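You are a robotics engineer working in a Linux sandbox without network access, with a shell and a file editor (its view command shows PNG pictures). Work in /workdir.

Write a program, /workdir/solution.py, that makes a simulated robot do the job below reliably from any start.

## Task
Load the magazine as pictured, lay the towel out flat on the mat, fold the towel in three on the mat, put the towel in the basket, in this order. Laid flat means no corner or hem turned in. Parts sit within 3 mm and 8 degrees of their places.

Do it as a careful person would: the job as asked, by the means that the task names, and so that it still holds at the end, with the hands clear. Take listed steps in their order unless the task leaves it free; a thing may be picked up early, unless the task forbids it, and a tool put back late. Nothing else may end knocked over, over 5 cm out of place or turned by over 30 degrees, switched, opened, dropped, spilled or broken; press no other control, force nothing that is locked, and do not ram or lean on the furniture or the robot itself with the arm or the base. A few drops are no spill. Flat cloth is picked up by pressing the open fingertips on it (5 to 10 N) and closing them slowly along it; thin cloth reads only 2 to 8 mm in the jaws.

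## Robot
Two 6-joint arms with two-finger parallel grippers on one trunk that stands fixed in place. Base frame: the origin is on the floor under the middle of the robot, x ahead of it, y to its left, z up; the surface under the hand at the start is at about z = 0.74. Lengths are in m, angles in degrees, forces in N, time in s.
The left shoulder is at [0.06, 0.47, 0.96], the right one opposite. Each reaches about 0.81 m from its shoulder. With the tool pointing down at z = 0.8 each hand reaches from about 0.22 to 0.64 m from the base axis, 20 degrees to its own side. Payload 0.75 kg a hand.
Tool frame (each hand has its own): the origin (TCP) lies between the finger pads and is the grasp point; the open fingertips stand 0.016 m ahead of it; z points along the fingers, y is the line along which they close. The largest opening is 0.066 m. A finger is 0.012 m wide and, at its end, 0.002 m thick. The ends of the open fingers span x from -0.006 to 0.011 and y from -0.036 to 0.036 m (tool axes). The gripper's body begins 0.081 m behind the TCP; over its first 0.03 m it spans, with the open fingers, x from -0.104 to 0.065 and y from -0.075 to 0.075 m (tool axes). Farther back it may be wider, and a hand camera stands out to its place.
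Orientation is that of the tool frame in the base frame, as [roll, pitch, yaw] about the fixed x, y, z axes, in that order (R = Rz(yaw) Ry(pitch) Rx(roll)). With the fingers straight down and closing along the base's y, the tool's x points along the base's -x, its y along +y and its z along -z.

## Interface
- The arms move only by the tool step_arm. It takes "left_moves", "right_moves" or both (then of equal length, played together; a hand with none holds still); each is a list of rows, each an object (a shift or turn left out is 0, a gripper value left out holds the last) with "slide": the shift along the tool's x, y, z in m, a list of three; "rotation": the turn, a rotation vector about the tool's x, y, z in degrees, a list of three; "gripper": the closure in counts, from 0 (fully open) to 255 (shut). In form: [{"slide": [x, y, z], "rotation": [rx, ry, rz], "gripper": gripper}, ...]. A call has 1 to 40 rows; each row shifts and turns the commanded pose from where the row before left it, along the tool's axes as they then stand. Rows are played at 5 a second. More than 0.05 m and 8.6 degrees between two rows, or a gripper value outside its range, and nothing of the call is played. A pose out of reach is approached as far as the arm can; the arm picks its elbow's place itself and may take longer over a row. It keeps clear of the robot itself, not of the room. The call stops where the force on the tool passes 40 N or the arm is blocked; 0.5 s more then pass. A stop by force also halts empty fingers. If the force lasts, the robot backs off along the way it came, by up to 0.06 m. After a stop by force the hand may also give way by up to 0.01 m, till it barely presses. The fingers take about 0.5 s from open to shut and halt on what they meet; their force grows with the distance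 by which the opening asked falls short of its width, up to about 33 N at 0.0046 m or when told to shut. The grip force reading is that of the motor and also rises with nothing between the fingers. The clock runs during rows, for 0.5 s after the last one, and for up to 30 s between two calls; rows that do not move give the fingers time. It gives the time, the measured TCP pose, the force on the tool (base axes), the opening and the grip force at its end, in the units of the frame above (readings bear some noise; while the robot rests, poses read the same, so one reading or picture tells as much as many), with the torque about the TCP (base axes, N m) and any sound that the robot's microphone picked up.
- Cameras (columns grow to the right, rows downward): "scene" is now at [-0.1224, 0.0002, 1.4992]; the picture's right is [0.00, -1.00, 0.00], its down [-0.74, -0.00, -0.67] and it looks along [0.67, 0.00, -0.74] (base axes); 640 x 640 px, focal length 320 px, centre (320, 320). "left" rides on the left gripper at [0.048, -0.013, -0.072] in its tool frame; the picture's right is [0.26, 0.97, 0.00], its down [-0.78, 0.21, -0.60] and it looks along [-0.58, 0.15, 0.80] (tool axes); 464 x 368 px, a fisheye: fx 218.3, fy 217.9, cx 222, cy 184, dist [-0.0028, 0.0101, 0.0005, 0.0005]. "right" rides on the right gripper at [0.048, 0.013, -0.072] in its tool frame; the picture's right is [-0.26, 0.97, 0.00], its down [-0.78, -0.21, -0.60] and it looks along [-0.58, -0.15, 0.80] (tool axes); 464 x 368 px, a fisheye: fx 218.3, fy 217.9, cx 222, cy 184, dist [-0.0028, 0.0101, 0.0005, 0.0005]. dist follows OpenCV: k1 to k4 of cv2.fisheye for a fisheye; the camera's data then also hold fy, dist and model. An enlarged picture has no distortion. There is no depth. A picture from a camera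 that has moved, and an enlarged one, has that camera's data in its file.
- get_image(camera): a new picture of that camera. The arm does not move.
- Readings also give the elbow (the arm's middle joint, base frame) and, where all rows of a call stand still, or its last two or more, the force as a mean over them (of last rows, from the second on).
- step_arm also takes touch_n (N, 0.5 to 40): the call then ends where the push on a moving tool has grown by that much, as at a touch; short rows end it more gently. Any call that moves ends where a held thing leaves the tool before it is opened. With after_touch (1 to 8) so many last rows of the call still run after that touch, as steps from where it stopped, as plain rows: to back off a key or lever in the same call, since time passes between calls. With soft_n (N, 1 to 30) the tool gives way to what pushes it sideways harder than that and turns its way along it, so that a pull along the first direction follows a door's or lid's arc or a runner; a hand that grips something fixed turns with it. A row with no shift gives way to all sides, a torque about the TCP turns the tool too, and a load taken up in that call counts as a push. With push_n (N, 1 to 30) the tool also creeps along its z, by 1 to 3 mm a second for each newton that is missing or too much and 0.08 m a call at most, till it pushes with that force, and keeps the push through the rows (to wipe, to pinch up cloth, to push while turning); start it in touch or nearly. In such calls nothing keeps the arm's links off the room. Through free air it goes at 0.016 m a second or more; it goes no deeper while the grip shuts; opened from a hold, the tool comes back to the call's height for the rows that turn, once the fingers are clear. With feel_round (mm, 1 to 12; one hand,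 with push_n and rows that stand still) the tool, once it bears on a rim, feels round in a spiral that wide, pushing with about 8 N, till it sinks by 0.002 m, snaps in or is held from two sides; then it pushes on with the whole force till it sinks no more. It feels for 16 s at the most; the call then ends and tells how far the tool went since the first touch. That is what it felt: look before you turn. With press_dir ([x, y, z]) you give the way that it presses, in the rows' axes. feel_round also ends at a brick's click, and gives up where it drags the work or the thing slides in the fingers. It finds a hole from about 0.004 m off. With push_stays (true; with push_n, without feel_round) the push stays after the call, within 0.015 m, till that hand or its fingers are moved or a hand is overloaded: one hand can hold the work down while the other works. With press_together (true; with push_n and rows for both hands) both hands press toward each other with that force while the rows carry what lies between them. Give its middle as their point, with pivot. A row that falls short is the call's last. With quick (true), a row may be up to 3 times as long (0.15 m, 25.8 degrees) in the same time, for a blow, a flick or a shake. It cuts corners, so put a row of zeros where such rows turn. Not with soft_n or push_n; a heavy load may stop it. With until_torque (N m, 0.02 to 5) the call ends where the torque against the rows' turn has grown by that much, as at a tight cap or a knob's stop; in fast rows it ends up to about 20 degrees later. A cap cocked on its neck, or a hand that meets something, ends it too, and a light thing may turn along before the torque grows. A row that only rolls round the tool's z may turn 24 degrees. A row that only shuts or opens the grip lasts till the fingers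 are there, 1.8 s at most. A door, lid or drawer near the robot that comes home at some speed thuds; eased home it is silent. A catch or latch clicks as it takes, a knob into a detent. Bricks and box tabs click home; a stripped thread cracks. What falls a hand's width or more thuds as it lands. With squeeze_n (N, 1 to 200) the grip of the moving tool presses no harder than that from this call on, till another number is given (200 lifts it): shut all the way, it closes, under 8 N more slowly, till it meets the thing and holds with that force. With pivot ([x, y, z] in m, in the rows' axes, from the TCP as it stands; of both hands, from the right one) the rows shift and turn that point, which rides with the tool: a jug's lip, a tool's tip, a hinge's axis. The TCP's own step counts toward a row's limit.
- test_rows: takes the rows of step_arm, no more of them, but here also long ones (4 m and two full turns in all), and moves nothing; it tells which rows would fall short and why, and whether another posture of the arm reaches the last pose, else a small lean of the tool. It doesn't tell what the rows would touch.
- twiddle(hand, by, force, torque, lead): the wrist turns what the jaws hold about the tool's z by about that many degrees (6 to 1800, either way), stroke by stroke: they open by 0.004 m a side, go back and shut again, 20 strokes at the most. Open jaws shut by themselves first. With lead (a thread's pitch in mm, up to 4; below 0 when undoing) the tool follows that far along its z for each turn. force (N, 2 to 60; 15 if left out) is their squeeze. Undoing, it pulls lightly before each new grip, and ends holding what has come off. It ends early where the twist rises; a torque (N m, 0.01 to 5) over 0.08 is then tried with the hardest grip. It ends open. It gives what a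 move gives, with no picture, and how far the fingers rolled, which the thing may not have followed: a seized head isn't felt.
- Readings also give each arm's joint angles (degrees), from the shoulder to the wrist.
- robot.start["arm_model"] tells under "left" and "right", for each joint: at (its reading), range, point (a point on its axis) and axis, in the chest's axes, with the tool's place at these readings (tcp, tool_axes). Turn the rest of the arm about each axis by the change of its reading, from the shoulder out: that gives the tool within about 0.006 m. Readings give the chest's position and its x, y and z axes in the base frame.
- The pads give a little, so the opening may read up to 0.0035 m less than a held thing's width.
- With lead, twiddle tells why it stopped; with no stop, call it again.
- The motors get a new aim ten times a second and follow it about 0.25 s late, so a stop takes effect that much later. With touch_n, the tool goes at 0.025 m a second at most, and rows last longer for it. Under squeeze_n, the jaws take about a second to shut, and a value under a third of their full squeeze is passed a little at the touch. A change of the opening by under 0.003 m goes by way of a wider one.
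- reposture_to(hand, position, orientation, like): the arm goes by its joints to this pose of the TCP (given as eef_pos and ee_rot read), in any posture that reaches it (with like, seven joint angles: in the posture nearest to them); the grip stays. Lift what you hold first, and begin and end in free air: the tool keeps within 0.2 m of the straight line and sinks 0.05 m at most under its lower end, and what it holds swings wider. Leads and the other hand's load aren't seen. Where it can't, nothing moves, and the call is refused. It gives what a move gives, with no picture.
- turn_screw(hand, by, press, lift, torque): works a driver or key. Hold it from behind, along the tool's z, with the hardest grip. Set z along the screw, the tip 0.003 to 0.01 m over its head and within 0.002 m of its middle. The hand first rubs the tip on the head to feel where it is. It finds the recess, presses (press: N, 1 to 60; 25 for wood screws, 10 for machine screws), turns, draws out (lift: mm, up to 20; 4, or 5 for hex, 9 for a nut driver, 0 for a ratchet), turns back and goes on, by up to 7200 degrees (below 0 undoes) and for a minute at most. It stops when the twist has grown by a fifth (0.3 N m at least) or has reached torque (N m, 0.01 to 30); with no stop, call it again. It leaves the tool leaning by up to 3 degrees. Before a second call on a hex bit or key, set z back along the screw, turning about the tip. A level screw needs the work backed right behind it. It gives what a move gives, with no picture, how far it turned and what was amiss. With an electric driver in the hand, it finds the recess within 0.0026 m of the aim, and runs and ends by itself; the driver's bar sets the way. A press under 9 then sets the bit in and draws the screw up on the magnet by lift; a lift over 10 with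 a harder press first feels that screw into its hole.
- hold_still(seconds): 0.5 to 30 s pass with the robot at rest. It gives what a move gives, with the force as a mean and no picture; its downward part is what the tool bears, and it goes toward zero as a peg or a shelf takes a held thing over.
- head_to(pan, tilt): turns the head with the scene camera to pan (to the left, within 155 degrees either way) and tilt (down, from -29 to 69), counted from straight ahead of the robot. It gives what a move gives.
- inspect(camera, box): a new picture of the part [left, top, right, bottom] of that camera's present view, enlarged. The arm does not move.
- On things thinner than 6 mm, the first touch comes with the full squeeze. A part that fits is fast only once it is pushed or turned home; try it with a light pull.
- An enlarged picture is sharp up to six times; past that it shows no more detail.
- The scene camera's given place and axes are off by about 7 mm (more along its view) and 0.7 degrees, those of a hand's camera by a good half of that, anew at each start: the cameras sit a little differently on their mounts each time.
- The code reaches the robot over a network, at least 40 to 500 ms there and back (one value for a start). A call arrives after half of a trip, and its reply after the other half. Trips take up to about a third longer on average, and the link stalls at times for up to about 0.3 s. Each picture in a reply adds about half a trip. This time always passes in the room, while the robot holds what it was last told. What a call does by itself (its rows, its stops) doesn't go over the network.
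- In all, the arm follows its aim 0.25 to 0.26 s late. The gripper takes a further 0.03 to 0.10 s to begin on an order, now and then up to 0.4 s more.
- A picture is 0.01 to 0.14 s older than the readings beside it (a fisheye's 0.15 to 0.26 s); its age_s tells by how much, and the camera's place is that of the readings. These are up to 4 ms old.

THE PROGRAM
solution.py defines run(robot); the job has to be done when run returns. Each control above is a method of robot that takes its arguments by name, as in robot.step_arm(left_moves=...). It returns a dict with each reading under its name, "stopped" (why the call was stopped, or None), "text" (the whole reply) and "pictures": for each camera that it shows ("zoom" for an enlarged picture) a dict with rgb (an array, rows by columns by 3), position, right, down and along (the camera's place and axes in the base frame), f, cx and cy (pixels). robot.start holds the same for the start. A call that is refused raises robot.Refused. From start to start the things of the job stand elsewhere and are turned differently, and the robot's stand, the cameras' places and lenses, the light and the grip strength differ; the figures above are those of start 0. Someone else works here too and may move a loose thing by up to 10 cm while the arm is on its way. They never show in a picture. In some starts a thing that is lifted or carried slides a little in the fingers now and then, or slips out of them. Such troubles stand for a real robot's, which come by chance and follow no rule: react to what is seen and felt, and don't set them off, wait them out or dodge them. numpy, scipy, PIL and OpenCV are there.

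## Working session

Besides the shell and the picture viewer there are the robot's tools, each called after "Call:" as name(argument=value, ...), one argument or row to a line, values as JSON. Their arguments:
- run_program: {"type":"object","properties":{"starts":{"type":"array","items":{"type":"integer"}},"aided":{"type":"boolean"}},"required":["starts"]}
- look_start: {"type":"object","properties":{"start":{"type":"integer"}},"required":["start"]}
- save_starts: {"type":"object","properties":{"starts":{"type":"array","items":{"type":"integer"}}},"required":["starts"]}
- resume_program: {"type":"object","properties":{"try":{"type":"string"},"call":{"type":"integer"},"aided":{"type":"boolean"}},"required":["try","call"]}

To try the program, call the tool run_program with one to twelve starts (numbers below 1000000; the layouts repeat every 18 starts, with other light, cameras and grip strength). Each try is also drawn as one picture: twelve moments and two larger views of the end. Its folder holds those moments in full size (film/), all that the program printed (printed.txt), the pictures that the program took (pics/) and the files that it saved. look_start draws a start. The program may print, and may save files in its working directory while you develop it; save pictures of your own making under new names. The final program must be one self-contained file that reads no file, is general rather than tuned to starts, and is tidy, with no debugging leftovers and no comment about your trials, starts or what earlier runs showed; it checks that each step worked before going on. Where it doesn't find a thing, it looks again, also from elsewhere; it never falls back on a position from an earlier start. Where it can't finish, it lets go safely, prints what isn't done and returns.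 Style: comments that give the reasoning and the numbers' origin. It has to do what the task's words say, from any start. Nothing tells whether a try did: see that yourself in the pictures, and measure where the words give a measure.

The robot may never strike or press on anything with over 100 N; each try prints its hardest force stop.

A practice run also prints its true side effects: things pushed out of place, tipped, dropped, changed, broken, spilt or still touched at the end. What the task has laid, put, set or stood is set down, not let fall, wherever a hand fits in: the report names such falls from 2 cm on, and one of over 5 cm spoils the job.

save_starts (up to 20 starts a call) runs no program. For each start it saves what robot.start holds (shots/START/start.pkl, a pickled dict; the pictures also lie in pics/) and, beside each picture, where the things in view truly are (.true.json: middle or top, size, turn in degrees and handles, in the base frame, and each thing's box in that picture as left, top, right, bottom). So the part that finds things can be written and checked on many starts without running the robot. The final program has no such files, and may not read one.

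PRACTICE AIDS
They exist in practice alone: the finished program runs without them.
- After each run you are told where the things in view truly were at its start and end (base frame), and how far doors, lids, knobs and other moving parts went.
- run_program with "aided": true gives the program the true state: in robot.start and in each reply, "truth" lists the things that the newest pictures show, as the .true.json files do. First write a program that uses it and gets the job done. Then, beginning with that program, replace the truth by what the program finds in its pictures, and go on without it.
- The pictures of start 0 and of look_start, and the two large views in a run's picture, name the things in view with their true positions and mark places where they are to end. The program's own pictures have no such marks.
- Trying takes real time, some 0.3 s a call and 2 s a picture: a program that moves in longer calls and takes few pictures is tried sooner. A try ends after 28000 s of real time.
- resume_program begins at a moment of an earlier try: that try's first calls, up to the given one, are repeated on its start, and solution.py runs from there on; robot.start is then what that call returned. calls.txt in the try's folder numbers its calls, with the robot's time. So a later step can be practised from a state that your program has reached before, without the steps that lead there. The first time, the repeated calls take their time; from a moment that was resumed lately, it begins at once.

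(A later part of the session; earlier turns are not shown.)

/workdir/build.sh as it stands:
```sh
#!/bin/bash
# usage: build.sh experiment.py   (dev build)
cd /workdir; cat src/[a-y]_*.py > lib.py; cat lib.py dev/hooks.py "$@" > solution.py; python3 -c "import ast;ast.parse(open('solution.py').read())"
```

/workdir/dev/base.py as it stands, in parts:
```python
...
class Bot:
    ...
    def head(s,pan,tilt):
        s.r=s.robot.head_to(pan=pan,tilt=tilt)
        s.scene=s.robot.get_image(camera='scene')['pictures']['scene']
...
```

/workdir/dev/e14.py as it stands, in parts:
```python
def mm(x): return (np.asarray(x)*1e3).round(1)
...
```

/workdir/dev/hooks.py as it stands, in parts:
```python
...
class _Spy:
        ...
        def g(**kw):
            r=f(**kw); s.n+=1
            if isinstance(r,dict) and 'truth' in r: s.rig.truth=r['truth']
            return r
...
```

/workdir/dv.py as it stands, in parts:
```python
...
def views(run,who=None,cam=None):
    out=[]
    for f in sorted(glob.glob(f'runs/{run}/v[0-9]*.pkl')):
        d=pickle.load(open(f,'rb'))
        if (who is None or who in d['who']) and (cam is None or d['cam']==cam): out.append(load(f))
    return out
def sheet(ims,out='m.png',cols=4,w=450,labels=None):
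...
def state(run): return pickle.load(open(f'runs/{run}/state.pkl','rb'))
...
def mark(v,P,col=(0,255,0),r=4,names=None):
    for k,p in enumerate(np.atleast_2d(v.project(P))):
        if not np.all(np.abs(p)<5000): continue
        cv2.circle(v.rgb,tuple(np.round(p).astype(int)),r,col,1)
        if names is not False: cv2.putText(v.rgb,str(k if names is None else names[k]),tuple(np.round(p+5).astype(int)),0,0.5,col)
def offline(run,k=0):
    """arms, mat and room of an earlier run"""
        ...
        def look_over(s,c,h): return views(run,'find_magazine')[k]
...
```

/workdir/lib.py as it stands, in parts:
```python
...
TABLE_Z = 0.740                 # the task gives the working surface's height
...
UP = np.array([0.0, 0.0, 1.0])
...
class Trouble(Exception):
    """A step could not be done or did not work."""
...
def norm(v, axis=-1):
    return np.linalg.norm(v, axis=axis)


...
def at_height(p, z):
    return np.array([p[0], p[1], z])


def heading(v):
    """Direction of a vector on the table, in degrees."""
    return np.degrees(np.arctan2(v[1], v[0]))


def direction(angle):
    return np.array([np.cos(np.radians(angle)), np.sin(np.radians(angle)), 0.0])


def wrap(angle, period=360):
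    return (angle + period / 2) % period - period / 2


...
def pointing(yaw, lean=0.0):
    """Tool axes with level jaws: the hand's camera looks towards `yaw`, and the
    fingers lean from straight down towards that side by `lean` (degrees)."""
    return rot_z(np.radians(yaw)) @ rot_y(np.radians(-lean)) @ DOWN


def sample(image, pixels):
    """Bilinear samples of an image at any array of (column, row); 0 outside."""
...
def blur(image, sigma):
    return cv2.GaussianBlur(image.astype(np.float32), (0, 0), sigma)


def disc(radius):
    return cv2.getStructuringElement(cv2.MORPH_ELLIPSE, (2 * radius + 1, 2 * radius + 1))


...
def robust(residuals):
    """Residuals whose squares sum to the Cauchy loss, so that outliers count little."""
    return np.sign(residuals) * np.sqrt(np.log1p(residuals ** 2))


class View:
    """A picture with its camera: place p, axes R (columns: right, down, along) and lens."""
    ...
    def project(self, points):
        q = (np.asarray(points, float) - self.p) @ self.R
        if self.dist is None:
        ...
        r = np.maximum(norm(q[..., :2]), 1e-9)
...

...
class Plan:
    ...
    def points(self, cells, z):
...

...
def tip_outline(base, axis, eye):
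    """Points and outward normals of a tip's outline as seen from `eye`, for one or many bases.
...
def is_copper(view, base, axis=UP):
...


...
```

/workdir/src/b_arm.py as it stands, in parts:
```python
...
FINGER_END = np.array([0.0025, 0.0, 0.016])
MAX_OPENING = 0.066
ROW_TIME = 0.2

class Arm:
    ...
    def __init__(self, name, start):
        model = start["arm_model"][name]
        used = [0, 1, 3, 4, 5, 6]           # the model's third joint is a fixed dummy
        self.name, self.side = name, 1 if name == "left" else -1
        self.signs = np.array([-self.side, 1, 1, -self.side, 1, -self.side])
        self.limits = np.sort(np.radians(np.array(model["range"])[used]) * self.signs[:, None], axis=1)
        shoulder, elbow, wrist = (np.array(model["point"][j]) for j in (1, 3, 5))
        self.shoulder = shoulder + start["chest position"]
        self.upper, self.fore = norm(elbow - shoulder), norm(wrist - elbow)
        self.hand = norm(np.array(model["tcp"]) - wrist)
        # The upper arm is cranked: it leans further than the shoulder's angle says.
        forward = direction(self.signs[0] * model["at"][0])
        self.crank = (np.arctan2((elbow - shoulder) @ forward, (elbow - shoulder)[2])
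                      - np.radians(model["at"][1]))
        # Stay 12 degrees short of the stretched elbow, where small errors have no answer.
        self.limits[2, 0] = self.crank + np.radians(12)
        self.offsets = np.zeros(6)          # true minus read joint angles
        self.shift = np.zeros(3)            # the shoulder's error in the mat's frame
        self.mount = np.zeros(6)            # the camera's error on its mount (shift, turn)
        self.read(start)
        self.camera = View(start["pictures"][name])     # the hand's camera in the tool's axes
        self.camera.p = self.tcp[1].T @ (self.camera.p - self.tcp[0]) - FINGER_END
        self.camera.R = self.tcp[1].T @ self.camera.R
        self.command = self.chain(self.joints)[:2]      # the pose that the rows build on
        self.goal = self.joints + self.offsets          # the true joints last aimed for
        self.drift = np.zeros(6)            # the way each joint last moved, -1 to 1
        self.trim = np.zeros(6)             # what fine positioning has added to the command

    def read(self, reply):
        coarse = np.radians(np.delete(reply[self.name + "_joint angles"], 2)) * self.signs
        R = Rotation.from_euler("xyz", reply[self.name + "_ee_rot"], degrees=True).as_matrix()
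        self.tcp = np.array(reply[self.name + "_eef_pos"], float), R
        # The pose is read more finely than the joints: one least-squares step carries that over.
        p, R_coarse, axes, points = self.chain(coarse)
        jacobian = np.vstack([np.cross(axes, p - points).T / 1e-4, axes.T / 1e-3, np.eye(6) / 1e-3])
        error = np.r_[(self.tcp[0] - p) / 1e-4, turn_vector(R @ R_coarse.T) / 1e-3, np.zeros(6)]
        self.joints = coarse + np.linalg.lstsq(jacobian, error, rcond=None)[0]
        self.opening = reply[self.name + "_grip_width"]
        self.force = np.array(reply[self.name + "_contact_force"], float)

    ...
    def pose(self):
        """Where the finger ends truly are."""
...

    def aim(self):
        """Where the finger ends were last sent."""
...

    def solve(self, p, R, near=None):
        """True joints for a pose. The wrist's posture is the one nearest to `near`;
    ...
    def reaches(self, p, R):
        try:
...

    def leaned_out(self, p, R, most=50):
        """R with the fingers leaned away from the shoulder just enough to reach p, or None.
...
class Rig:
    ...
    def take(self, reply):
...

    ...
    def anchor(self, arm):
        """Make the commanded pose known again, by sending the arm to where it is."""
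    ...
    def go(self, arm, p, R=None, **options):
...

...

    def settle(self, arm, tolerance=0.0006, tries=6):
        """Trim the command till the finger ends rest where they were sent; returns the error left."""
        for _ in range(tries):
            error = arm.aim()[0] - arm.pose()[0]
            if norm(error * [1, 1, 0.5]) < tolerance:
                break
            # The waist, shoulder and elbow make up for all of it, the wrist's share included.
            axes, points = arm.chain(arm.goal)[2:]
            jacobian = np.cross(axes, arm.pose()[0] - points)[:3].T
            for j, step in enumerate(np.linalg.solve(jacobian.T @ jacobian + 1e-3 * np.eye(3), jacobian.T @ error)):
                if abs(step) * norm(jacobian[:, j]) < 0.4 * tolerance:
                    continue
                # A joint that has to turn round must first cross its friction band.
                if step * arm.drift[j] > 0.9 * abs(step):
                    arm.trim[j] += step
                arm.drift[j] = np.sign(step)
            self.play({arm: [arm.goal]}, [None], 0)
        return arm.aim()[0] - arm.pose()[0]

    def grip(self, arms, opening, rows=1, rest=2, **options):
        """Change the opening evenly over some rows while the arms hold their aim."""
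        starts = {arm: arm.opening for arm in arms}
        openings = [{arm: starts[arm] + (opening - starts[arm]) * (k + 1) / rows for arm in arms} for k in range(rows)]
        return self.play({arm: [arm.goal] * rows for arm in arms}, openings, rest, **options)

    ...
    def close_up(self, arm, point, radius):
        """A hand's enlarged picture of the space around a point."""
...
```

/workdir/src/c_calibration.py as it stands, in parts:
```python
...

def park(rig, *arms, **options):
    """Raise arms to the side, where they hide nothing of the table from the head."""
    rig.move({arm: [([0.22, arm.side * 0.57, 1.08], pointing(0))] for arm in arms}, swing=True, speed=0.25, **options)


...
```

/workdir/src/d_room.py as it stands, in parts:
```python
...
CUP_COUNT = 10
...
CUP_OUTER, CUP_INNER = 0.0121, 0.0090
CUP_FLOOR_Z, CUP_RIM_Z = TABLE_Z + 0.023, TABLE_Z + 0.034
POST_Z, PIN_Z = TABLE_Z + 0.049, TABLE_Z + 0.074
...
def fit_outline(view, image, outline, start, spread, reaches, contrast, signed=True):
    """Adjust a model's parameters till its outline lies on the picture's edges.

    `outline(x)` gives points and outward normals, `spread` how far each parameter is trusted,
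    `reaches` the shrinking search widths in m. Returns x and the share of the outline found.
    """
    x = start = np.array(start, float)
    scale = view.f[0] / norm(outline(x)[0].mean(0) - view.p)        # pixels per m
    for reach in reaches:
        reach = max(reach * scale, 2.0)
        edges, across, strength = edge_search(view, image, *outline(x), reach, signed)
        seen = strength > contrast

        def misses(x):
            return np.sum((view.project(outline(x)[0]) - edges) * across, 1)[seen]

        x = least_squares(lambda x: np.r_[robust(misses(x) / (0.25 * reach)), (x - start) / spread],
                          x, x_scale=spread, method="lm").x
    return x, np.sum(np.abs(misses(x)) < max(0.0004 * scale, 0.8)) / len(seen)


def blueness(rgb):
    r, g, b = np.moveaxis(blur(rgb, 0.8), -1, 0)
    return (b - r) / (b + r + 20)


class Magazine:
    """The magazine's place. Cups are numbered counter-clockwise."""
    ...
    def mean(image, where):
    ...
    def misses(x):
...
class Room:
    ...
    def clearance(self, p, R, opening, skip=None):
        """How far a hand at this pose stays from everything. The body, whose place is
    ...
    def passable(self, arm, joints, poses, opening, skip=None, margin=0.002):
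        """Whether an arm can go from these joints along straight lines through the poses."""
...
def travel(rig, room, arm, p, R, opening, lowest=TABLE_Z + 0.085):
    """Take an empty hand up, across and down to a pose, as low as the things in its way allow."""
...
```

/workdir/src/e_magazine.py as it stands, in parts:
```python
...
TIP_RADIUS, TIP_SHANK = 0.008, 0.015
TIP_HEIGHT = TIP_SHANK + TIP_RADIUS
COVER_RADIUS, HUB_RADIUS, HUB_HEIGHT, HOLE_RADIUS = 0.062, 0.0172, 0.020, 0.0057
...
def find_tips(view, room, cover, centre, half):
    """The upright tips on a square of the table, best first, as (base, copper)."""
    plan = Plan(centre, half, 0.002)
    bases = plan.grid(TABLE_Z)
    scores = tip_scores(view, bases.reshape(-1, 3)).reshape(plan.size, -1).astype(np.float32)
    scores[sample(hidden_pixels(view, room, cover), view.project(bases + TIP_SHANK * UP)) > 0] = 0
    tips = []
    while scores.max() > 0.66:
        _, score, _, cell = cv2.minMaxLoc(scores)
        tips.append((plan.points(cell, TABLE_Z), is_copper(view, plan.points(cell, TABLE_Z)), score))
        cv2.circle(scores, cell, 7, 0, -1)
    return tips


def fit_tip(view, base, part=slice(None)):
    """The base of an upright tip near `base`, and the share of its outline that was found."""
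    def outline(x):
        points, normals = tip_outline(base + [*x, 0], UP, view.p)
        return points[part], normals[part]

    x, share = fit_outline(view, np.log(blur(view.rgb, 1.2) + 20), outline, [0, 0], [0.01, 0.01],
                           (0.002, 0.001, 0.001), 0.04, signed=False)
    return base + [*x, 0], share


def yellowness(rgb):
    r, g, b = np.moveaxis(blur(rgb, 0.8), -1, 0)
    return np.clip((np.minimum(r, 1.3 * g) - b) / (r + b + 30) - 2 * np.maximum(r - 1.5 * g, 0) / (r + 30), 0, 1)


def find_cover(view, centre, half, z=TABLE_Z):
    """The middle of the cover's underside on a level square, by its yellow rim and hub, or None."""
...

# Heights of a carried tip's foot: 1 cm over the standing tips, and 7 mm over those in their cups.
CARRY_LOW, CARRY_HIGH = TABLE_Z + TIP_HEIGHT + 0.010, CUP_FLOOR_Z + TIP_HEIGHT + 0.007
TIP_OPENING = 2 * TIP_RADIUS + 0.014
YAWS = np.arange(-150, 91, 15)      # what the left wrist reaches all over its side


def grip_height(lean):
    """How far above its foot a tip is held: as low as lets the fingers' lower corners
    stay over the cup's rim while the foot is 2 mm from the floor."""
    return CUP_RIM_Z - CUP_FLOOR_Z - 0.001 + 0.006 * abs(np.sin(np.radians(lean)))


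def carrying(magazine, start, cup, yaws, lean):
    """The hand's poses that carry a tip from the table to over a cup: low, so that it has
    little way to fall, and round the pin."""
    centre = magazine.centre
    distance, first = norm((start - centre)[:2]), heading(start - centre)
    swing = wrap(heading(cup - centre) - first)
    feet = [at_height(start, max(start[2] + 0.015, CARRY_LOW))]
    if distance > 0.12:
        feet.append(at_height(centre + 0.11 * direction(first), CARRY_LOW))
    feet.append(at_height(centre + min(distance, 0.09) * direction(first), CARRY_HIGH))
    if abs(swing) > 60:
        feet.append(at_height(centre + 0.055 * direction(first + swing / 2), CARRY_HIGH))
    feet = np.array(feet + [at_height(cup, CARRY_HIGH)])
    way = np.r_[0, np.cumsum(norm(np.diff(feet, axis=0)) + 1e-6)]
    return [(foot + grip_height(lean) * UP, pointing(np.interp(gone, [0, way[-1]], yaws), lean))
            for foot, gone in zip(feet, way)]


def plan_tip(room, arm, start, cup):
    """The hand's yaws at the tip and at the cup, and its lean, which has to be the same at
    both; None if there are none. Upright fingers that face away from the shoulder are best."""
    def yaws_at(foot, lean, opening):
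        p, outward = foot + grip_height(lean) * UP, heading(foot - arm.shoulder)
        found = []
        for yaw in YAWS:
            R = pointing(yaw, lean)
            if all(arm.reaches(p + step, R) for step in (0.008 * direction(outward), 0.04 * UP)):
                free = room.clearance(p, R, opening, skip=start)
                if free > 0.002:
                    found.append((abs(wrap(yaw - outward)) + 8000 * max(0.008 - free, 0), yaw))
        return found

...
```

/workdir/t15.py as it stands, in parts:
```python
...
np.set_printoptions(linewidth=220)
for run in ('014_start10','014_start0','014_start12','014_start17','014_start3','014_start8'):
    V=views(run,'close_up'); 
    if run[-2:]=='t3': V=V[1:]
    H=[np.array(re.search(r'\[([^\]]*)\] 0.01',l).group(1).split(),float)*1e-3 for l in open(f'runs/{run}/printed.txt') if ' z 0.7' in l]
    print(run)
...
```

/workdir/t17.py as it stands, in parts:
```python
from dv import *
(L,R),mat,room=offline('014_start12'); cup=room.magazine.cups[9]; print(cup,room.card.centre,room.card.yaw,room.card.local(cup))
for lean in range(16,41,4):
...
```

```bash
cd /workdir && python3 - <<'E'
s=open('src/d_room.py').read()
s=s.replace('''def blueness(rgb):''','''def place_outline(view, points, normals, reach, signed):
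    """The level shift, up to `reach`, that lays an outline on the picture's edges, and the share
    of it found. A signed outline has the darker red inside; any other, some change of colour."""
    image = np.log(blur(view.rgb[..., 0] if signed else view.rgb, 1.2) + 20)
    steps = np.arange(-reach, reach + 1e-6, 0.0005)
    shifts = np.array([[a, b, 0] for a in steps for b in steps])
    inner, outer = (sample(image, view.project(points + shifts[:, None] + step * normals)) for step in (-0.0006, 0.0006))
    contrast = np.minimum(outer - inner if signed else norm(outer - inner), 0.4).mean(1)
    x, share = fit_outline(view, image, lambda x: (points + [*x, 0], normals), shifts[contrast.argmax(), :2],
                           [0.005, 0.005], (0.001, 0.001), 0.1 if signed else 0.04, signed)
    return np.array([*x, 0]), share


def blueness(rgb):''')
open('src/d_room.py','w').write(s)
E
./build.sh; cat > t16.py <<'E'
from dv import *
import re
np.set_printoptions(linewidth=220)
def fit_cup(view,cup,R):
    ways=np.array([direction(heading(R[:,0])+a) for a in range(-66,67,11)]*2)
    sign=np.repeat([1,-1],13); points=cup+np.repeat([CUP_OUTER,CUP_INNER],13)[:,None]*ways
    low=np.sum((view.p-points)*ways,1)*sign>0
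    points[:,2]=np.where(low,CUP_FLOOR_Z+0.0005,CUP_RIM_Z-0.001)
    d,sh=place_outline(view,points,sign[:,None]*ways,0.006,True)
    return cup+d,sh
for run in ('014_start10','014_start0','014_start12','014_start17','014_start8'):
    V=views(run,'close_up'); st=state(run); g=Magazine(*(st['mat'][0][:2]+[0.069,0.287]),0)
    Ls=[l for l in open(f'runs/{run}/printed.txt') if ' z 0.7' in l]; K=[int(l.split()[1]) for l in Ls]
    H=[np.array(re.search(r'\[([^\]]*)\] 0.01',l).group(1).split(),float)*1e-3 for l in Ls]
    print(run); o1=[];o2=[];o3=[]
    for i,k in enumerate(K):
        v=V[6*i+2]; c,sh=fit_cup(v,g.cups[k],v.poses['left'][1]); o1.append('%4.1f %4.1f %.1f |'%(*((c-g.cups[k])*1e3)[:2],sh))
        v=V[6*i+5]; p,n=tip_outline(c,UP,v.p); d,sh=place_outline(v,p[:9],n[:9],0.006,False); o2.append('%4.1f %4.1f %.1f%s|'%(*(d*1e3)[:2],sh,'*' if Ls[i].strip().endswith('0.78') else ' '))
        v=V[6*i+1]; P,Q=v.poses['left']; p,n=tip_outline(P+Q@H[i],UP,v.p); s=np.r_[1:8,10:17]; d,sh=place_outline(v,p[s],n[s],0.005,False); o3.append('%4.1f %4.1f %.1f |'%(*(Q.T@d*1e3)[:2],sh))
    print(*o1); print(*o2); print(*o3)
E
python3 t16.py
```

```text
014_start10
-2.2  1.1 0.9 | -2.7  0.9 0.9 | -3.2  0.3 0.8 | -2.8  0.2 1.0 | -2.6  0.3 0.9 | -2.1  0.8 1.0 | -1.8  1.1 0.9 | -1.9  0.6 0.8 | -2.2  0.5 1.0 | -2.3  0.5 1.0 |
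-2.2  2.1 0.8 | -0.1  0.2 0.7 | -0.3  1.0 0.7 | -0.6  0.2 0.7 | -0.9 -1.0 0.8 | -0.2  1.5 0.7*|  0.0 -1.0 0.8 |  0.0 -0.0 0.3 |  0.0 -0.0 0.7 |  0.1 -2.5 0.7*|
-0.6  0.9 0.8 | -0.4  0.3 0.6 | -1.1  0.9 1.0 | -2.0  1.0 0.9 | -1.3  0.6 1.0 | -2.6  1.5 0.7 | -1.0  1.1 0.9 | -0.3  0.6 0.9 | -0.9  0.7 1.0 | -0.7  0.9 0.8 |
014_start0
-0.8 -0.0 1.0 | -0.6  1.5 0.9 | -1.1  1.9 0.9 | -1.3  1.9 0.9 | -1.2  1.6 0.9 | -0.7  1.9 1.0 |  0.0  1.6 0.9 | -0.7  1.7 1.0 | -0.6  1.9 1.0 | -0.7  1.7 1.0 |
-2.1  0.1 0.7 | -1.2  1.1 0.6 | -0.6  0.7 0.7 |  5.7 -2.5 0.6*| -0.3  0.4 0.9 |  0.1 -0.2 0.9 |  0.1  0.1 0.8 |  0.1  0.7 0.7 |  0.0 -0.0 0.3 |  0.4  0.3 0.7 |
-0.7  1.1 0.9 | -0.4  0.3 0.9 | -0.9  0.5 0.9 | -0.5  0.5 0.9 | -0.8 -0.2 0.7 | -1.8  0.4 1.0 | -2.1  0.5 0.9 | -0.9  0.4 0.9 | -0.4  0.1 0.7 | -1.4  0.6 0.9 |
014_start12
 4.0 -1.1 1.0 |  3.5 -0.7 0.9 |  3.4 -0.5 1.0 |  3.9  1.3 1.0 |  3.2 -0.1 0.9 |  2.9 -1.2 0.9 |  2.4 -0.6 0.9 |  2.4 -0.4 0.9 |  3.1  2.0 1.0 |
-1.1  1.0 0.7 |  1.1  0.5 1.0 |  3.5  0.8 0.8 | -2.7  0.6 0.9 | -0.7 -0.0 0.7 |  0.9 -1.8 0.6*|  1.0  0.1 0.9 |  0.9  0.4 0.8 | -0.4  0.3 0.8 |
-0.0  0.5 1.0 | -0.7  0.6 1.0 | -1.0  0.3 1.0 | -0.8  0.5 0.9 | -0.9  0.4 0.9 | -2.9  1.0 0.7 | -2.5  0.6 0.8 | -2.2  0.5 1.0 | -0.4  0.3 0.9 |
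014_start17
-0.4 -0.5 0.8 | -1.1  0.2 1.0 | -1.0  0.1 0.9 | -1.2  0.0 0.8 | -1.7  0.3 1.0 | -0.4 -0.1 0.9 | -0.4 -0.4 1.0 | -0.7  0.2 0.9 | -0.7  0.2 1.0 | -1.2  0.3 1.0 |
-0.6 -0.1 0.9 |  0.0  0.2 0.7 | -1.2 -0.5 0.4 | -2.0 -0.4 0.9 |  0.2  0.3 0.9 |  1.2 -0.1 0.7 | -0.2  0.7 0.8 | -1.4  0.6 0.7 |  0.0 -0.0 0.7 |  0.0 -0.0 0.4 |
 0.4 -0.2 0.8 | -0.4 -0.0 0.9 | -0.5  0.2 0.9 |  1.6  0.2 1.0 | -0.4 -0.5 0.8 | -1.2  0.3 0.8 | -0.3  0.2 0.9 | -0.5 -0.2 1.0 | -0.0  0.0 0.6 | -0.2  0.2 1.0 |
014_start8
 0.9 -0.4 0.9 |  0.0 -0.0 0.5 |  0.0 -0.0 1.0 |  0.5  0.3 0.9 |  0.0  0.0 0.8 |  0.7 -0.7 1.0 |  1.2 -0.8 1.0 |  1.2 -0.1 0.9 |  0.6 -0.2 1.0 | -0.4  0.2 1.0 |
 0.7 -0.6 0.7 |  0.4 -0.5 0.9 | -0.0 -0.6 0.7 |  0.3  0.2 0.9 |  0.9 -0.2 0.8 |  0.1 -0.6 0.8 | -0.0  0.3 0.7 |  0.3 -0.5 0.8 |  0.8 -0.5 0.7 |  1.2 -0.1 0.7 |
 0.2  0.3 0.9 | -0.8  0.4 0.9 | -0.0 -0.0 0.8 |  0.0 -0.0 0.7 | -0.9 -0.1 0.8 | -2.8  1.0 0.9 | -0.2  0.2 0.8 | -0.2  0.3 0.8 | -1.1  0.5 0.9 | -1.1  0.3 0.7 |
```

```bash
cd /workdir && python3 - <<'E'
s=open('src/d_room.py').read()
s=s.replace('''        x = least_squares(lambda x: np.r_[robust(misses(x) / (0.25 * reach)), (x - start) / spread],
                          x, x_scale=spread, method="lm").x
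''','''        x = x + spread * least_squares(
            lambda step: np.r_[robust(misses(x + spread * step) / (0.25 * reach)), (x - start) / spread + step],
            np.zeros(len(x)), method="lm").x
''').replace('''    x = start = np.array(start, float)
''','''    x, spread = np.array(start, float), np.array(spread, float)
''')
open('src/d_room.py','w').write(s)
E
./build.sh; cat > t18.py <<'E'
from dv import *
ims=[]
for run in ('014_start10','014_start0','014_start12','014_start17','014_start8','014_start3'):
    arms,mat,room=offline(run); v=views(run,None,'scene')[-1]; o=[]
    for c in room.magazine.cups:
        p,n=tip_outline(c,UP,v.p); s=np.r_[0:9,22,23]; d,sh=place_outline(v,p[s],n[s],0.007,False); o.append('%4.1f %4.1f %.1f%s|'%(*(d*1e3)[:2],sh,'c' if is_copper(v,c+0.005*UP) else 'g'))
        mark(v,p[s]+d,r=1,names=False)
    print(*o); ims.append(v.rgb[120:520,60:560])
sheet(ims,cols=3,w=600)
E
python3 t18.py
```

```text
 0.5 -0.2 0.9c|  0.7  0.1 0.8c|  1.2 -0.1 1.0c|  1.0  0.3 0.8c|  1.2 -0.0 0.7c| -0.4  2.1 0.7g|  0.9 -0.2 0.7g|  1.3 -0.3 0.8g|  0.6 -0.6 0.9g| -1.3  3.1 0.6g|
 2.3  0.1 0.9c|  2.0 -0.4 0.9c|  2.4  0.1 0.8c|  6.0 -1.4 0.5c|  2.2  0.1 0.7c|  2.1 -0.4 0.8g|  2.9 -0.4 0.6g|  3.1 -0.4 0.9g|  2.9  0.7 0.6g|  3.3 -0.4 0.6g|
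 2.9 -1.1 0.6c|  1.6 -0.9 0.9c|  2.0 -0.8 0.8c|  2.1 -1.1 0.7c|  1.5 -0.4 0.6c|  2.1 -1.4 0.8g|  2.2 -0.8 0.8g|  2.2 -0.8 0.9g|  8.2 -4.4 0.7g| -3.6 -2.9 0.8g|
 0.4 -0.1 0.6c|  0.6  0.4 0.9c|  0.8  0.1 0.9c|  0.6  0.9 0.5c|  0.0 -0.0 0.9c|  0.3  0.0 0.9g|  0.8 -0.2 0.7g|  0.7 -0.2 0.9g|  0.3 -0.2 0.8g|  0.3  0.1 0.6g|
 0.8 -0.5 0.7c|  1.3 -0.3 0.7c|  0.5 -0.1 0.8c|  0.9  0.6 0.7c|  0.2 -0.1 0.9c|  0.7  0.5 0.9g|  1.2 -0.7 0.8g|  1.2 -0.7 0.9g|  0.8  0.3 0.6g| -0.9 -0.3 0.5g|
-4.6 -3.9 0.5g|  1.8 -0.6 0.8c|  2.1 -0.6 0.8c|  2.0 -1.0 0.8c|  1.9 -0.9 0.7c|  2.3 -0.8 0.9g|  1.6 -0.7 0.8g|  1.7 -1.2 0.8g|  2.8  2.6 0.6g|  1.9 -1.2 0.6g|
```

View /workdir/m.png

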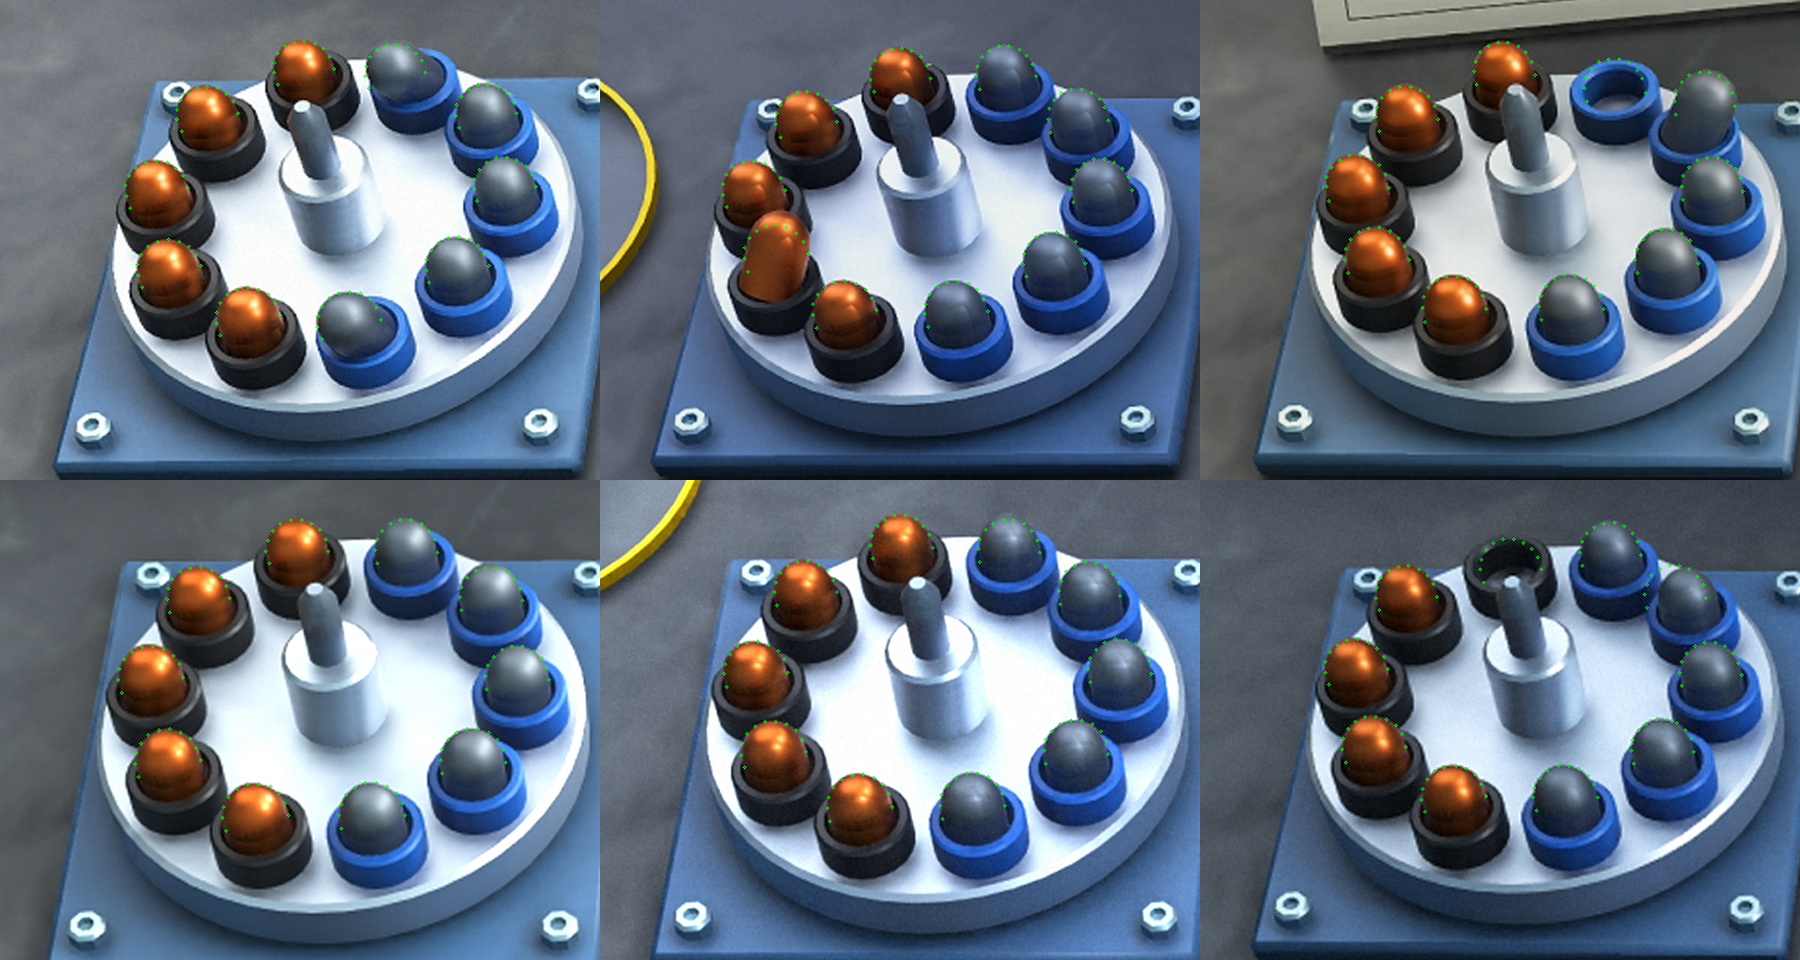

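```bash
cd /workdir && python3 - <<'E'
s=open('src/b_arm.py').read()
a=s.index('    def settle(self'); b=s.index('    def grip(self')
s=s[:a]+'''    def correct(self, arm):
        """Add what each joint still lacks to its command; good while they go on the same way."""
        arm.trim += np.clip(arm.goal - arm.offsets - arm.joints, -0.01, 0.01)

'''+s[b:]
s=s.replace('''        self.read(start)
        self.camera = View(start["pictures"][name])     # the hand's camera in the tool's axes
        self.camera.p = self.tcp[1].T @ (self.camera.p - self.tcp[0]) - FINGER_END
        self.camera.R = self.tcp[1].T @ self.camera.R
''','''        # The TCP's reading is about a millimetre off the place that is given for the camera
        # on its mount; it is brought into line with that.
        self.bias, self.camera = np.zeros(3), View(start["pictures"][name])
        self.read(start)
        self.bias = self.tcp[0] + self.tcp[1] @ (CAMERA_MOUNT * [1, self.side, 1]) - self.camera.p
        self.read(start)
        # From here on this is the camera in the tool's axes.
        self.camera.p, self.camera.R = CAMERA_MOUNT * [1, self.side, 1] - FINGER_END, self.tcp[1].T @ self.camera.R
''')
s=s.replace('''self.tcp = np.array(reply[self.name + "_eef_pos"], float), R''','''self.tcp = reply[self.name + "_eef_pos"] - self.bias, R''')
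s=s.replace('''MAX_OPENING = 0.066
''','''CAMERA_MOUNT = np.array([0.0483, -0.0128, -0.0724])     # the left hand's; the right's is mirrored
MAX_OPENING = 0.066
''')
open('src/b_arm.py','w').write(s)

s=open('src/e_magazine.py').read()
a=s.index('def fit_tip'); b=s.index('def yellowness'); s=s[:a]+s[b:]
s=s.replace('''        _, score, _, cell = cv2.minMaxLoc(scores)
        tips.append((plan.points(cell, TABLE_Z), is_copper(view, plan.points(cell, TABLE_Z)), score))
''','''        cell = cv2.minMaxLoc(scores)[3]
        tips.append(Part(plan.points(cell, TABLE_Z), "plain" if is_copper(view, plan.points(cell, TABLE_Z)) else "coated"))
''').replace('best first, as (base, copper).','best first.')
a=s.index('# Heights of a carried'); s=s[:a]
s+='''YAWS = np.arange(-150, 91, 15)      # what the left wrist reaches all over its side


class Part:
    """A loose part that stands on its foot: a plain or a coated tip, or the cover."""

    def __init__(self, foot, kind):
        self.foot, self.kind, self.is_tip = foot, kind, kind != "cover"
        self.radius, self.height = (TIP_RADIUS, TIP_HEIGHT) if self.is_tip else (HUB_RADIUS, HUB_HEIGHT)

    def grip(self, lean):
        """From the foot to the finger ends. A tip is held as low as leaves the fingers' lower
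        corners over the cup's rim when it is nearly home; the hub, clear of the cover's disc."""
        return ((0.010 if self.is_tip else 0.008) + 0.006 * abs(np.sin(np.radians(lean)))) * UP

    def locate(self, view, foot, reach, held=False):
        """The foot's place by the part's outline near `foot`, or None."""
        if self.is_tip:
            points, normals = tip_outline(foot, UP, view.p)
            used = np.r_[1:8, 10:17] if held else slice(None)       # the fingers hide the flanks
            shift, share = place_outline(view, points[used], normals[used], reach, False)
        else:
            # The hub's light top, against its hole and against the ground beyond it.
            ways = np.array([direction(heading(foot - view.p) + a) for a in range(-180, 180, 15)])
            far = ways[9:16]
            shift, share = place_outline(view, foot + HUB_HEIGHT * UP + np.vstack([HOLE_RADIUS * ways, HUB_RADIUS * far]),
                                         np.vstack([ways, -far]), reach, True)
        return foot + shift if share > 0.45 else None

    def carrying(self, magazine, goal, yaws, lean):
        """The hand's poses that carry the part to over its place: low, so that it has little
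        way to fall, and round the pin."""
        centre = magazine.centre
        distance, first = norm((self.foot - centre)[:2]), heading(self.foot - centre)
        # 1 cm over standing tips; then 7 mm over those in their cups, or over the pin.
        low = max(TABLE_Z + TIP_HEIGHT + 0.010, self.foot[2] + 0.015)
        high, rise = (CUP_FLOOR_Z + TIP_HEIGHT + 0.007, 0.09) if self.is_tip else (PIN_Z + 0.007, 0.09)
        feet = [at_height(self.foot, low)]
        if distance > rise + (0.03 if self.is_tip else 0.07):
            feet.append(at_height(centre + (rise + (0.02 if self.is_tip else 0.06)) * direction(first), low))
        if not self.is_tip:
            feet.append(at_height(feet[-1], CUP_FLOOR_Z + TIP_HEIGHT))
        feet.append(at_height(centre + min(distance, rise) * direction(first), high))
        swing = wrap(heading(goal - centre) - first)
        if self.is_tip and abs(swing) > 60:
            feet.append(at_height(centre + 0.055 * direction(first + swing / 2), high))
        feet = np.array(feet + [at_height(goal, high)])
        way = np.r_[0, np.cumsum(norm(np.diff(feet, axis=0)) + 1e-6)]
        return [(foot + self.grip(lean), pointing(np.interp(gone, [0, way[-1]], yaws), lean)) for foot, gone in zip(feet, way)]


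def fit_cup(view, cup, R):
    """A cup's place by those edges that a hand over it, with axes R, leaves in sight; or None."""
    ways = np.array([direction(heading(R[:, 0]) + a) for a in range(-66, 67, 11)] * 2)
    outward = np.repeat([1, -1], 13)
    points = cup + np.repeat([CUP_OUTER, CUP_INNER], 13)[:, None] * ways
    # A wall that faces the camera is bounded by its foot, any other by its rim.
    points[:, 2] = np.where(np.sum((view.p - points) * ways, 1) * outward > 0, CUP_FLOOR_Z + 0.0005, CUP_RIM_Z - 0.001)
    shift, share = place_outline(view, points, outward[:, None] * ways, 0.006, True)
    return cup + shift if share > 0.6 else None


class Loader:
    """Loads the magazine with the left hand as its card shows: the plain (copper) tips into
    the black cups, the coated (grey) ones into the blue cups, then the cover onto the pin."""

    def __init__(self, rig, room):
        self.rig, self.room, self.arm, self.magazine = rig, room, rig.left, room.magazine
        self.filled, self.tips, self.cover = set(), [], None
        self.shifts = []            # where the hand's camera saw cups, against the head's

    def free_cups(self, kind):
        """Farthest first: the near ones leave most freedom for tips that are awkward to take."""
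        cups = [k for k in range(CUP_COUNT) if k not in self.filled and self.magazine.blue[k] == (kind == "coated")]
        return sorted(cups, key=lambda k: -norm(self.magazine.cups[k] - self.arm.shoulder))

    def note_obstacles(self):
        feet = [tip.foot for tip in self.tips] + [self.magazine.cups[k] for k in self.filled]
        self.room.posts = [(foot, TIP_RADIUS, foot[2] + TIP_HEIGHT) for foot in feet]
        if self.cover is not None:
            foot = self.cover.foot
            self.room.posts += [(foot, HUB_RADIUS, foot[2] + HUB_HEIGHT), (foot, COVER_RADIUS + 0.002, foot[2] + 0.006)]

    def survey(self):
        """Find the loose parts anew: with the head, and behind the magazine with the hand."""
        rig, room, arm = self.rig, self.room, self.arm
        withdraw(rig, room, arm)
        middle = room.mat.centre + [0.02, 0.42, 0]
        view = rig.look_over(middle, 0.32)
        cover = find_cover(view, middle, 0.4)
        self.cover = None if cover is None else Part(cover, "cover")
        found = find_tips(view, room, cover, middle, 0.34)
        wanted = {kind: len(self.free_cups(kind)) for kind in ("plain", "coated")}

        def best(kind):
            return [tip for tip in found if tip.kind == kind][:wanted[kind]]

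        self.tips = best("plain") + best("coated")
        self.note_obstacles()
        if len(self.tips) < sum(wanted.values()):
            p = at_height(self.magazine.centre, TABLE_Z + 0.17)
            travel(rig, room, arm, p, arm.leaned_out(p, pointing(0, 22)), MAX_OPENING)
            behind = self.magazine.centre + [0.08, 0.02, 0]
            found += [tip for tip in find_tips(rig.close_up(arm, behind, 0.16), room, cover, behind, 0.12)
                      if all(norm(tip.foot - other.foot) > 0.014 for other in found)]
            self.tips = best("plain") + best("coated")
            self.note_obstacles()

    def stances(self, part, foot, lean, spare):
        """The yaws, each with a cost, at which the hand fits round the part at this foot."""
        arm, p, outward = self.arm, foot + part.grip(lean), heading(foot - self.arm.shoulder)
        found = []
        for yaw in YAWS:
            R = pointing(yaw, lean)
            if all(arm.reaches(p + step, R) for step in (0.008 * direction(outward), 0.035 * UP)):
                free = self.room.clearance(p, R, 2 * part.radius + spare, skip=part.foot)
                if free > 0.002:
                    found.append((abs(wrap(yaw - outward)) + 8000 * max(0.008 - free, 0), yaw))
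        return found

    def plan(self, part, goal):
        """The hand's yaws at the part and at its place, and its lean, which has to be the same at
        both; None if there are none. Upright fingers that face away from the shoulder are best."""
        for lean in sorted(range(-24, 37, 4), key=lambda lean: abs(lean) + 10 * (lean < 0)):
            places = self.stances(part, goal, lean, 0.008)
            picks = self.stances(part, part.foot, lean, 0.014) if places else []
            pairs = sorted((cost + other + abs(pick - place) / 2, pick, place) for cost, pick in picks for other, place in places)
            for _, *yaws in pairs[:8]:
                joints = self.arm.solve(part.foot + part.grip(lean), pointing(yaws[0], lean))
                if self.room.passable(self.arm, joints, part.carrying(self.magazine, goal, yaws, lean), 2 * part.radius, part.foot):
                    return yaws, lean
        return None

    def holds(self, part):
        """The jaws read up to 3.5 mm less than what they hold (robot's data)."""
        return abs(self.arm.opening - 2 * part.radius + 0.0015) < 0.003

    def pick(self, part, yaw, lean):
        """Look at the part from just over it, take it and lift it 15 mm. Returns its foot in
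        the tool's axes, or None if it is not there or not held."""
        rig, arm, grip = self.rig, self.arm, part.grip(lean)
        travel(rig, self.room, arm, part.foot + (part.height + 0.014) * UP, pointing(yaw, lean), min(2 * part.radius + 0.028, MAX_OPENING))
        view = rig.close_up(arm, part.foot + 0.01 * UP, part.radius + 0.022)
        if part.is_tip:
            seen = [tip.foot for tip in find_tips(view, self.room, None, part.foot, 0.012) if tip.kind == part.kind]
            foot = part.locate(view, seen[0], 0.002) if seen else None
        else:
            foot = part.locate(view, part.foot, 0.01)
        if foot is None:
            return None
        part.foot = foot
        rig.go(arm, foot + grip + 0.012 * UP, speed=0.06, opening=2 * part.radius + 0.014)
        rig.correct(arm)
        rig.go(arm, foot + grip, speed=0.04)
        p, R = arm.pose()
        held = R.T @ (foot - p) * [1, 0, 1]         # the jaws centre it between them
        rig.grip([arm], 0.0, rest=3)
        if self.holds(part):
            rig.go(arm, foot + grip + 0.015 * UP, speed=0.08, rest=1)
            p, R = arm.pose()
            seen = part.locate(rig.close_up(arm, p + R @ held + 0.01 * UP, part.radius + 0.022), p + R @ held, 0.005, held=True)
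            if self.holds(part):
                return held if seen is None else R.T @ (seen - p)
        self.let_go(part)
        return None

    def let_go(self, part):
        rig, arm = self.rig, self.arm
        above = arm.aim()[0] + 0.025 * UP
        rig.grip([arm], 2 * part.radius + 0.009, rest=1)
        # The robot stops once when it notices that the part stays behind.
        if rig.go(arm, above, speed=0.06):
            rig.go(arm, above, speed=0.06)

    def insert(self, part, held, goal, mouth):
        """Lower the held part's foot through the height `mouth` to `goal`; True once it is there."""
        rig, arm = self.rig, self.arm
        hand = goal - arm.aim()[1] @ held

        def short_by(z):
            p, R = arm.pose()
            return (p + R @ held)[2] - z

        for z in (mouth + 0.011, mouth + 0.003):
            rig.go(arm, hand + (z - goal[2]) * UP, speed=0.04)
            rig.correct(arm)
        # In steps of about 1 cm, so that a part that has caught is pressed with a few newtons only.
        for z in np.linspace(mouth, goal[2], int(round((mouth - goal[2]) / 0.012)) + 1)[1:]:
            if rig.go(arm, hand + (z - goal[2]) * UP, speed=0.025) or short_by(z) > 0.0035:
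                rig.take(rig.robot.step_arm(left_moves=[{"slide": [0.0, 0.0, 0.0]}] * 3, push_n=8, feel_round=5,
                                            press_dir=(arm.tcp[1].T @ -UP).tolist()))
                rig.anchor(arm)
                break
        return short_by(goal[2]) < 0.0035

    def move(self, part, goal, yaws, lean):
        """Take a part to its place; True if it was let go there."""
        rig, arm = self.rig, self.arm
        held = self.pick(part, yaws[0], lean)
        if held is None:
            return False
        path = part.carrying(self.magazine, goal, yaws, lean)
        stopped = rig.move({arm: path}, speed=0.15, rest=1)
        for _ in range(3):
            if stopped or not self.holds(part):
                break
            if part.is_tip:
                cup = fit_cup(rig.close_up(arm, goal + 0.02 * UP, 0.032), goal, arm.pose()[1])
                if cup is not None:
                    self.shifts.append(cup - goal)
            shift = self.shifts[-1] if part.is_tip and cup is not None else np.median(self.shifts or [np.zeros(3)], axis=0)
            if self.insert(part, held, goal + shift + (0.0015 if part.is_tip else 0) * UP, CUP_RIM_Z if part.is_tip else PIN_Z):
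                arrived = self.holds(part)
                self.let_go(part)
                return arrived
            stopped = rig.move({arm: path[-1:]}, speed=0.05, rest=1)
        if self.holds(part):
            # It would not go in: back to where it stood, to be taken anew.
            rig.move({arm: path[::-1] + [(part.foot - path[0][1] @ held, path[0][1])]}, speed=0.06)
        self.let_go(part)
        return False

    def load(self, kind):
        """Fill the free cups for one kind of tip."""
        for _ in range(12):
            cups = self.free_cups(kind)
            if not cups:
                return
            jobs = ((tip, k, self.plan(tip, self.magazine.cups[k])) for k in cups for tip in self.tips if tip.kind == kind)
            tip, k, plan = next((job for job in jobs if job[2]), (None, None, None))
            if plan and self.move(tip, self.magazine.cups[k], *plan):
                self.filled.add(k)
                self.tips.remove(tip)
                self.note_obstacles()
            else:
                self.survey()
        raise Trouble("not all %s tips are in the magazine" % kind)

    def close(self):
        """Put the cover on, and see that it lies on the post."""
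        goal = at_height(self.magazine.centre, POST_Z)
        for _ in range(4):
            plan = self.cover and self.plan(self.cover, goal)
            if plan and self.move(self.cover, goal, *plan):
                self.cover.foot = goal
                self.note_obstacles()
            withdraw(self.rig, self.room, self.arm)
            seen = find_cover(self.rig.look_over(goal, 0.1), goal, 0.09, POST_Z)
            if seen is not None and norm(seen - goal) < 0.005:
                return
            self.survey()
        raise Trouble("the cover is not on the magazine")

    def run(self):
        self.survey()
        self.load("plain")
        self.load("coated")
        self.close()
'''
open('src/e_magazine.py','w').write(s)
s=open('src/d_room.py').read()
s+='''

def withdraw(rig, room, arm):
    """Take an empty hand out of the head's view."""
    p, R = parked(arm)
    if norm(arm.aim()[0] - p) > 0.01:
        travel(rig, room, arm, p, R, MAX_OPENING)
'''
s=s.replace('''            return (rig.move({arm: ends[:1]}, speed=0.15) if up[2] > p0[2] + 0.001 else None) \\
                or rig.move({arm: ends[1:]}, speed=0.25, swing=True, opening=opening) \\
                or rig.go(arm, p, R, speed=0.12)
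''','''            if up[2] > p0[2] + 0.001:
                rig.move({arm: ends[:1]}, speed=0.15)
            rig.move({arm: ends[1:]}, speed=0.25, swing=True, opening=opening)
            return rig.go(arm, p, R, speed=0.12, rest=1) if over[2] > p[2] + 0.001 else None
''')
open('src/d_room.py','w').write(s)
s=open('src/c_calibration.py').read()
s=s.replace('''def park(rig, *arms, **options):
    """Raise arms to the side, where they hide nothing of the table from the head."""
    rig.move({arm: [([0.22, arm.side * 0.57, 1.08], pointing(0))] for arm in arms}, swing=True, speed=0.25, **options)
''','''def parked(arm):
    """A pose high up at the side, where an arm hides nothing of the table from the head."""
    return np.array([0.22, arm.side * 0.57, 1.08]), pointing(0)


def park(rig, *arms):
    rig.move({arm: [parked(arm)] for arm in arms}, swing=True, speed=0.25)
''')
open('src/c_calibration.py','w').write(s)
E
./build.sh; cat > t17.py <<'E'
from dv import *
import time
(L,R),mat,room=offline('014_start12')
class FR: left=L
ld=Loader(FR,room); ld.filled={0,1,2,3,4}; cup=room.magazine.cups[9]
ld.tips=[Part(np.array([0.428,0.228,0.74]),'coated')]; ld.note_obstacles()
t=time.time(); print(ld.plan(ld.tips[0],cup),time.time()-t)
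tip=ld.tips[0]
for p,R in tip.carrying(room.magazine,cup,(-30,-15),28): print(p,L.reaches(p,R),room.clearance(p,R,0.016,tip.foot))
print(ld.stances(tip,tip.foot,28,0.014))
E
python3 t17.py
```

```text
None 0.020214080810546875
[0.428  0.228  0.7858] True 0.0730986349417192
[0.5292 0.2204 0.7858] True 0.03675577250228712
[0.5492 0.219  0.8058] True 0.028094132922273703
[0.6282 0.1583 0.8058] True 0.02609050173908488
[0.6836 0.1976 0.8058] True 0.01661686481056135
[(np.float64(116.65271439436168), np.int64(-150)), (np.float64(101.65271439436168), np.int64(-135)), (np.float64(86.65271439436168), np.int64(-120)), (np.float64(71.65271439436168), np.int64(-105)), (np.float64(56.65271439436168), np.int64(-90)), (np.float64(41.65271439436168), np.int64(-75)), (np.float64(26.65271439436168), np.int64(-60)), (np.float64(11.65271439436168), np.int64(-45)), (np.float64(3.3472856056383193), np.int64(-30)), (np.float64(18.34728560563832), np.int64(-15)), (np.float64(33.34728560563832), np.int64(0)), (np.float64(48.34728560563832), np.int64(15)), (np.float64(63.34728560563832), np.int64(30)), (np.float64(78.34728560563832), np.int64(45)), (np.float64(93.34728560563832), np.int64(60)), (np.float64(108.34728560563832), np.int64(75)), (np.float64(123.34728560563832), np.int64(90))]
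```

```bash
cd /workdir && cat >> t17.py <<'E'
print(ld.stances(tip,cup,28,0.008))
for z in (0,0.002,0.035): print([L.reaches(cup+tip.grip(l)+z*UP+0.008*direction(-24),pointing(-15,l)) for l in range(24,44,4)])
j=L.solve(tip.foot+tip.grip(28),pointing(-30,28)); print(np.degrees(j))
for p,R in tip.carrying(room.magazine,cup,(-30,-15),28):
    print(room.passable(L,j,[(p,R)],0.016,tip.foot)); j=L.solve(p,R,j); print(np.degrees(j))
E
python3 t17.py | tail -16
```

```text
[(np.float64(116.65271439436168), np.int64(-150)), (np.float64(101.65271439436168), np.int64(-135)), (np.float64(86.65271439436168), np.int64(-120)), (np.float64(71.65271439436168), np.int64(-105)), (np.float64(56.65271439436168), np.int64(-90)), (np.float64(41.65271439436168), np.int64(-75)), (np.float64(26.65271439436168), np.int64(-60)), (np.float64(11.65271439436168), np.int64(-45)), (np.float64(3.3472856056383193), np.int64(-30)), (np.float64(18.34728560563832), np.int64(-15)), (np.float64(33.34728560563832), np.int64(0)), (np.float64(48.34728560563832), np.int64(15)), (np.float64(63.34728560563832), np.int64(30)), (np.float64(78.34728560563832), np.int64(45)), (np.float64(93.34728560563832), np.int64(60)), (np.float64(108.34728560563832), np.int64(75)), (np.float64(123.34728560563832), np.int64(90))]
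[]
[False, True, True, True, True]
[False, True, True, True, True]
[False, True, True, True, True]
[-35.8239  26.0369 123.791   49.9831   3.5662 -55.0745]
True
[-35.8239  20.4202 123.7779  19.0816   8.379  -24.0385]
True
[-29.8465  31.7712 101.763    7.2867  18.6957 -11.2948]
True
[-29.0497  31.9096  96.439    6.4902  23.901  -10.8841]
True
[-31.494   49.4471  62.6274   9.3271  40.9212 -18.6576]
True
[-25.8408  57.4596  46.8426   6.7893  48.3237 -14.1231]
```

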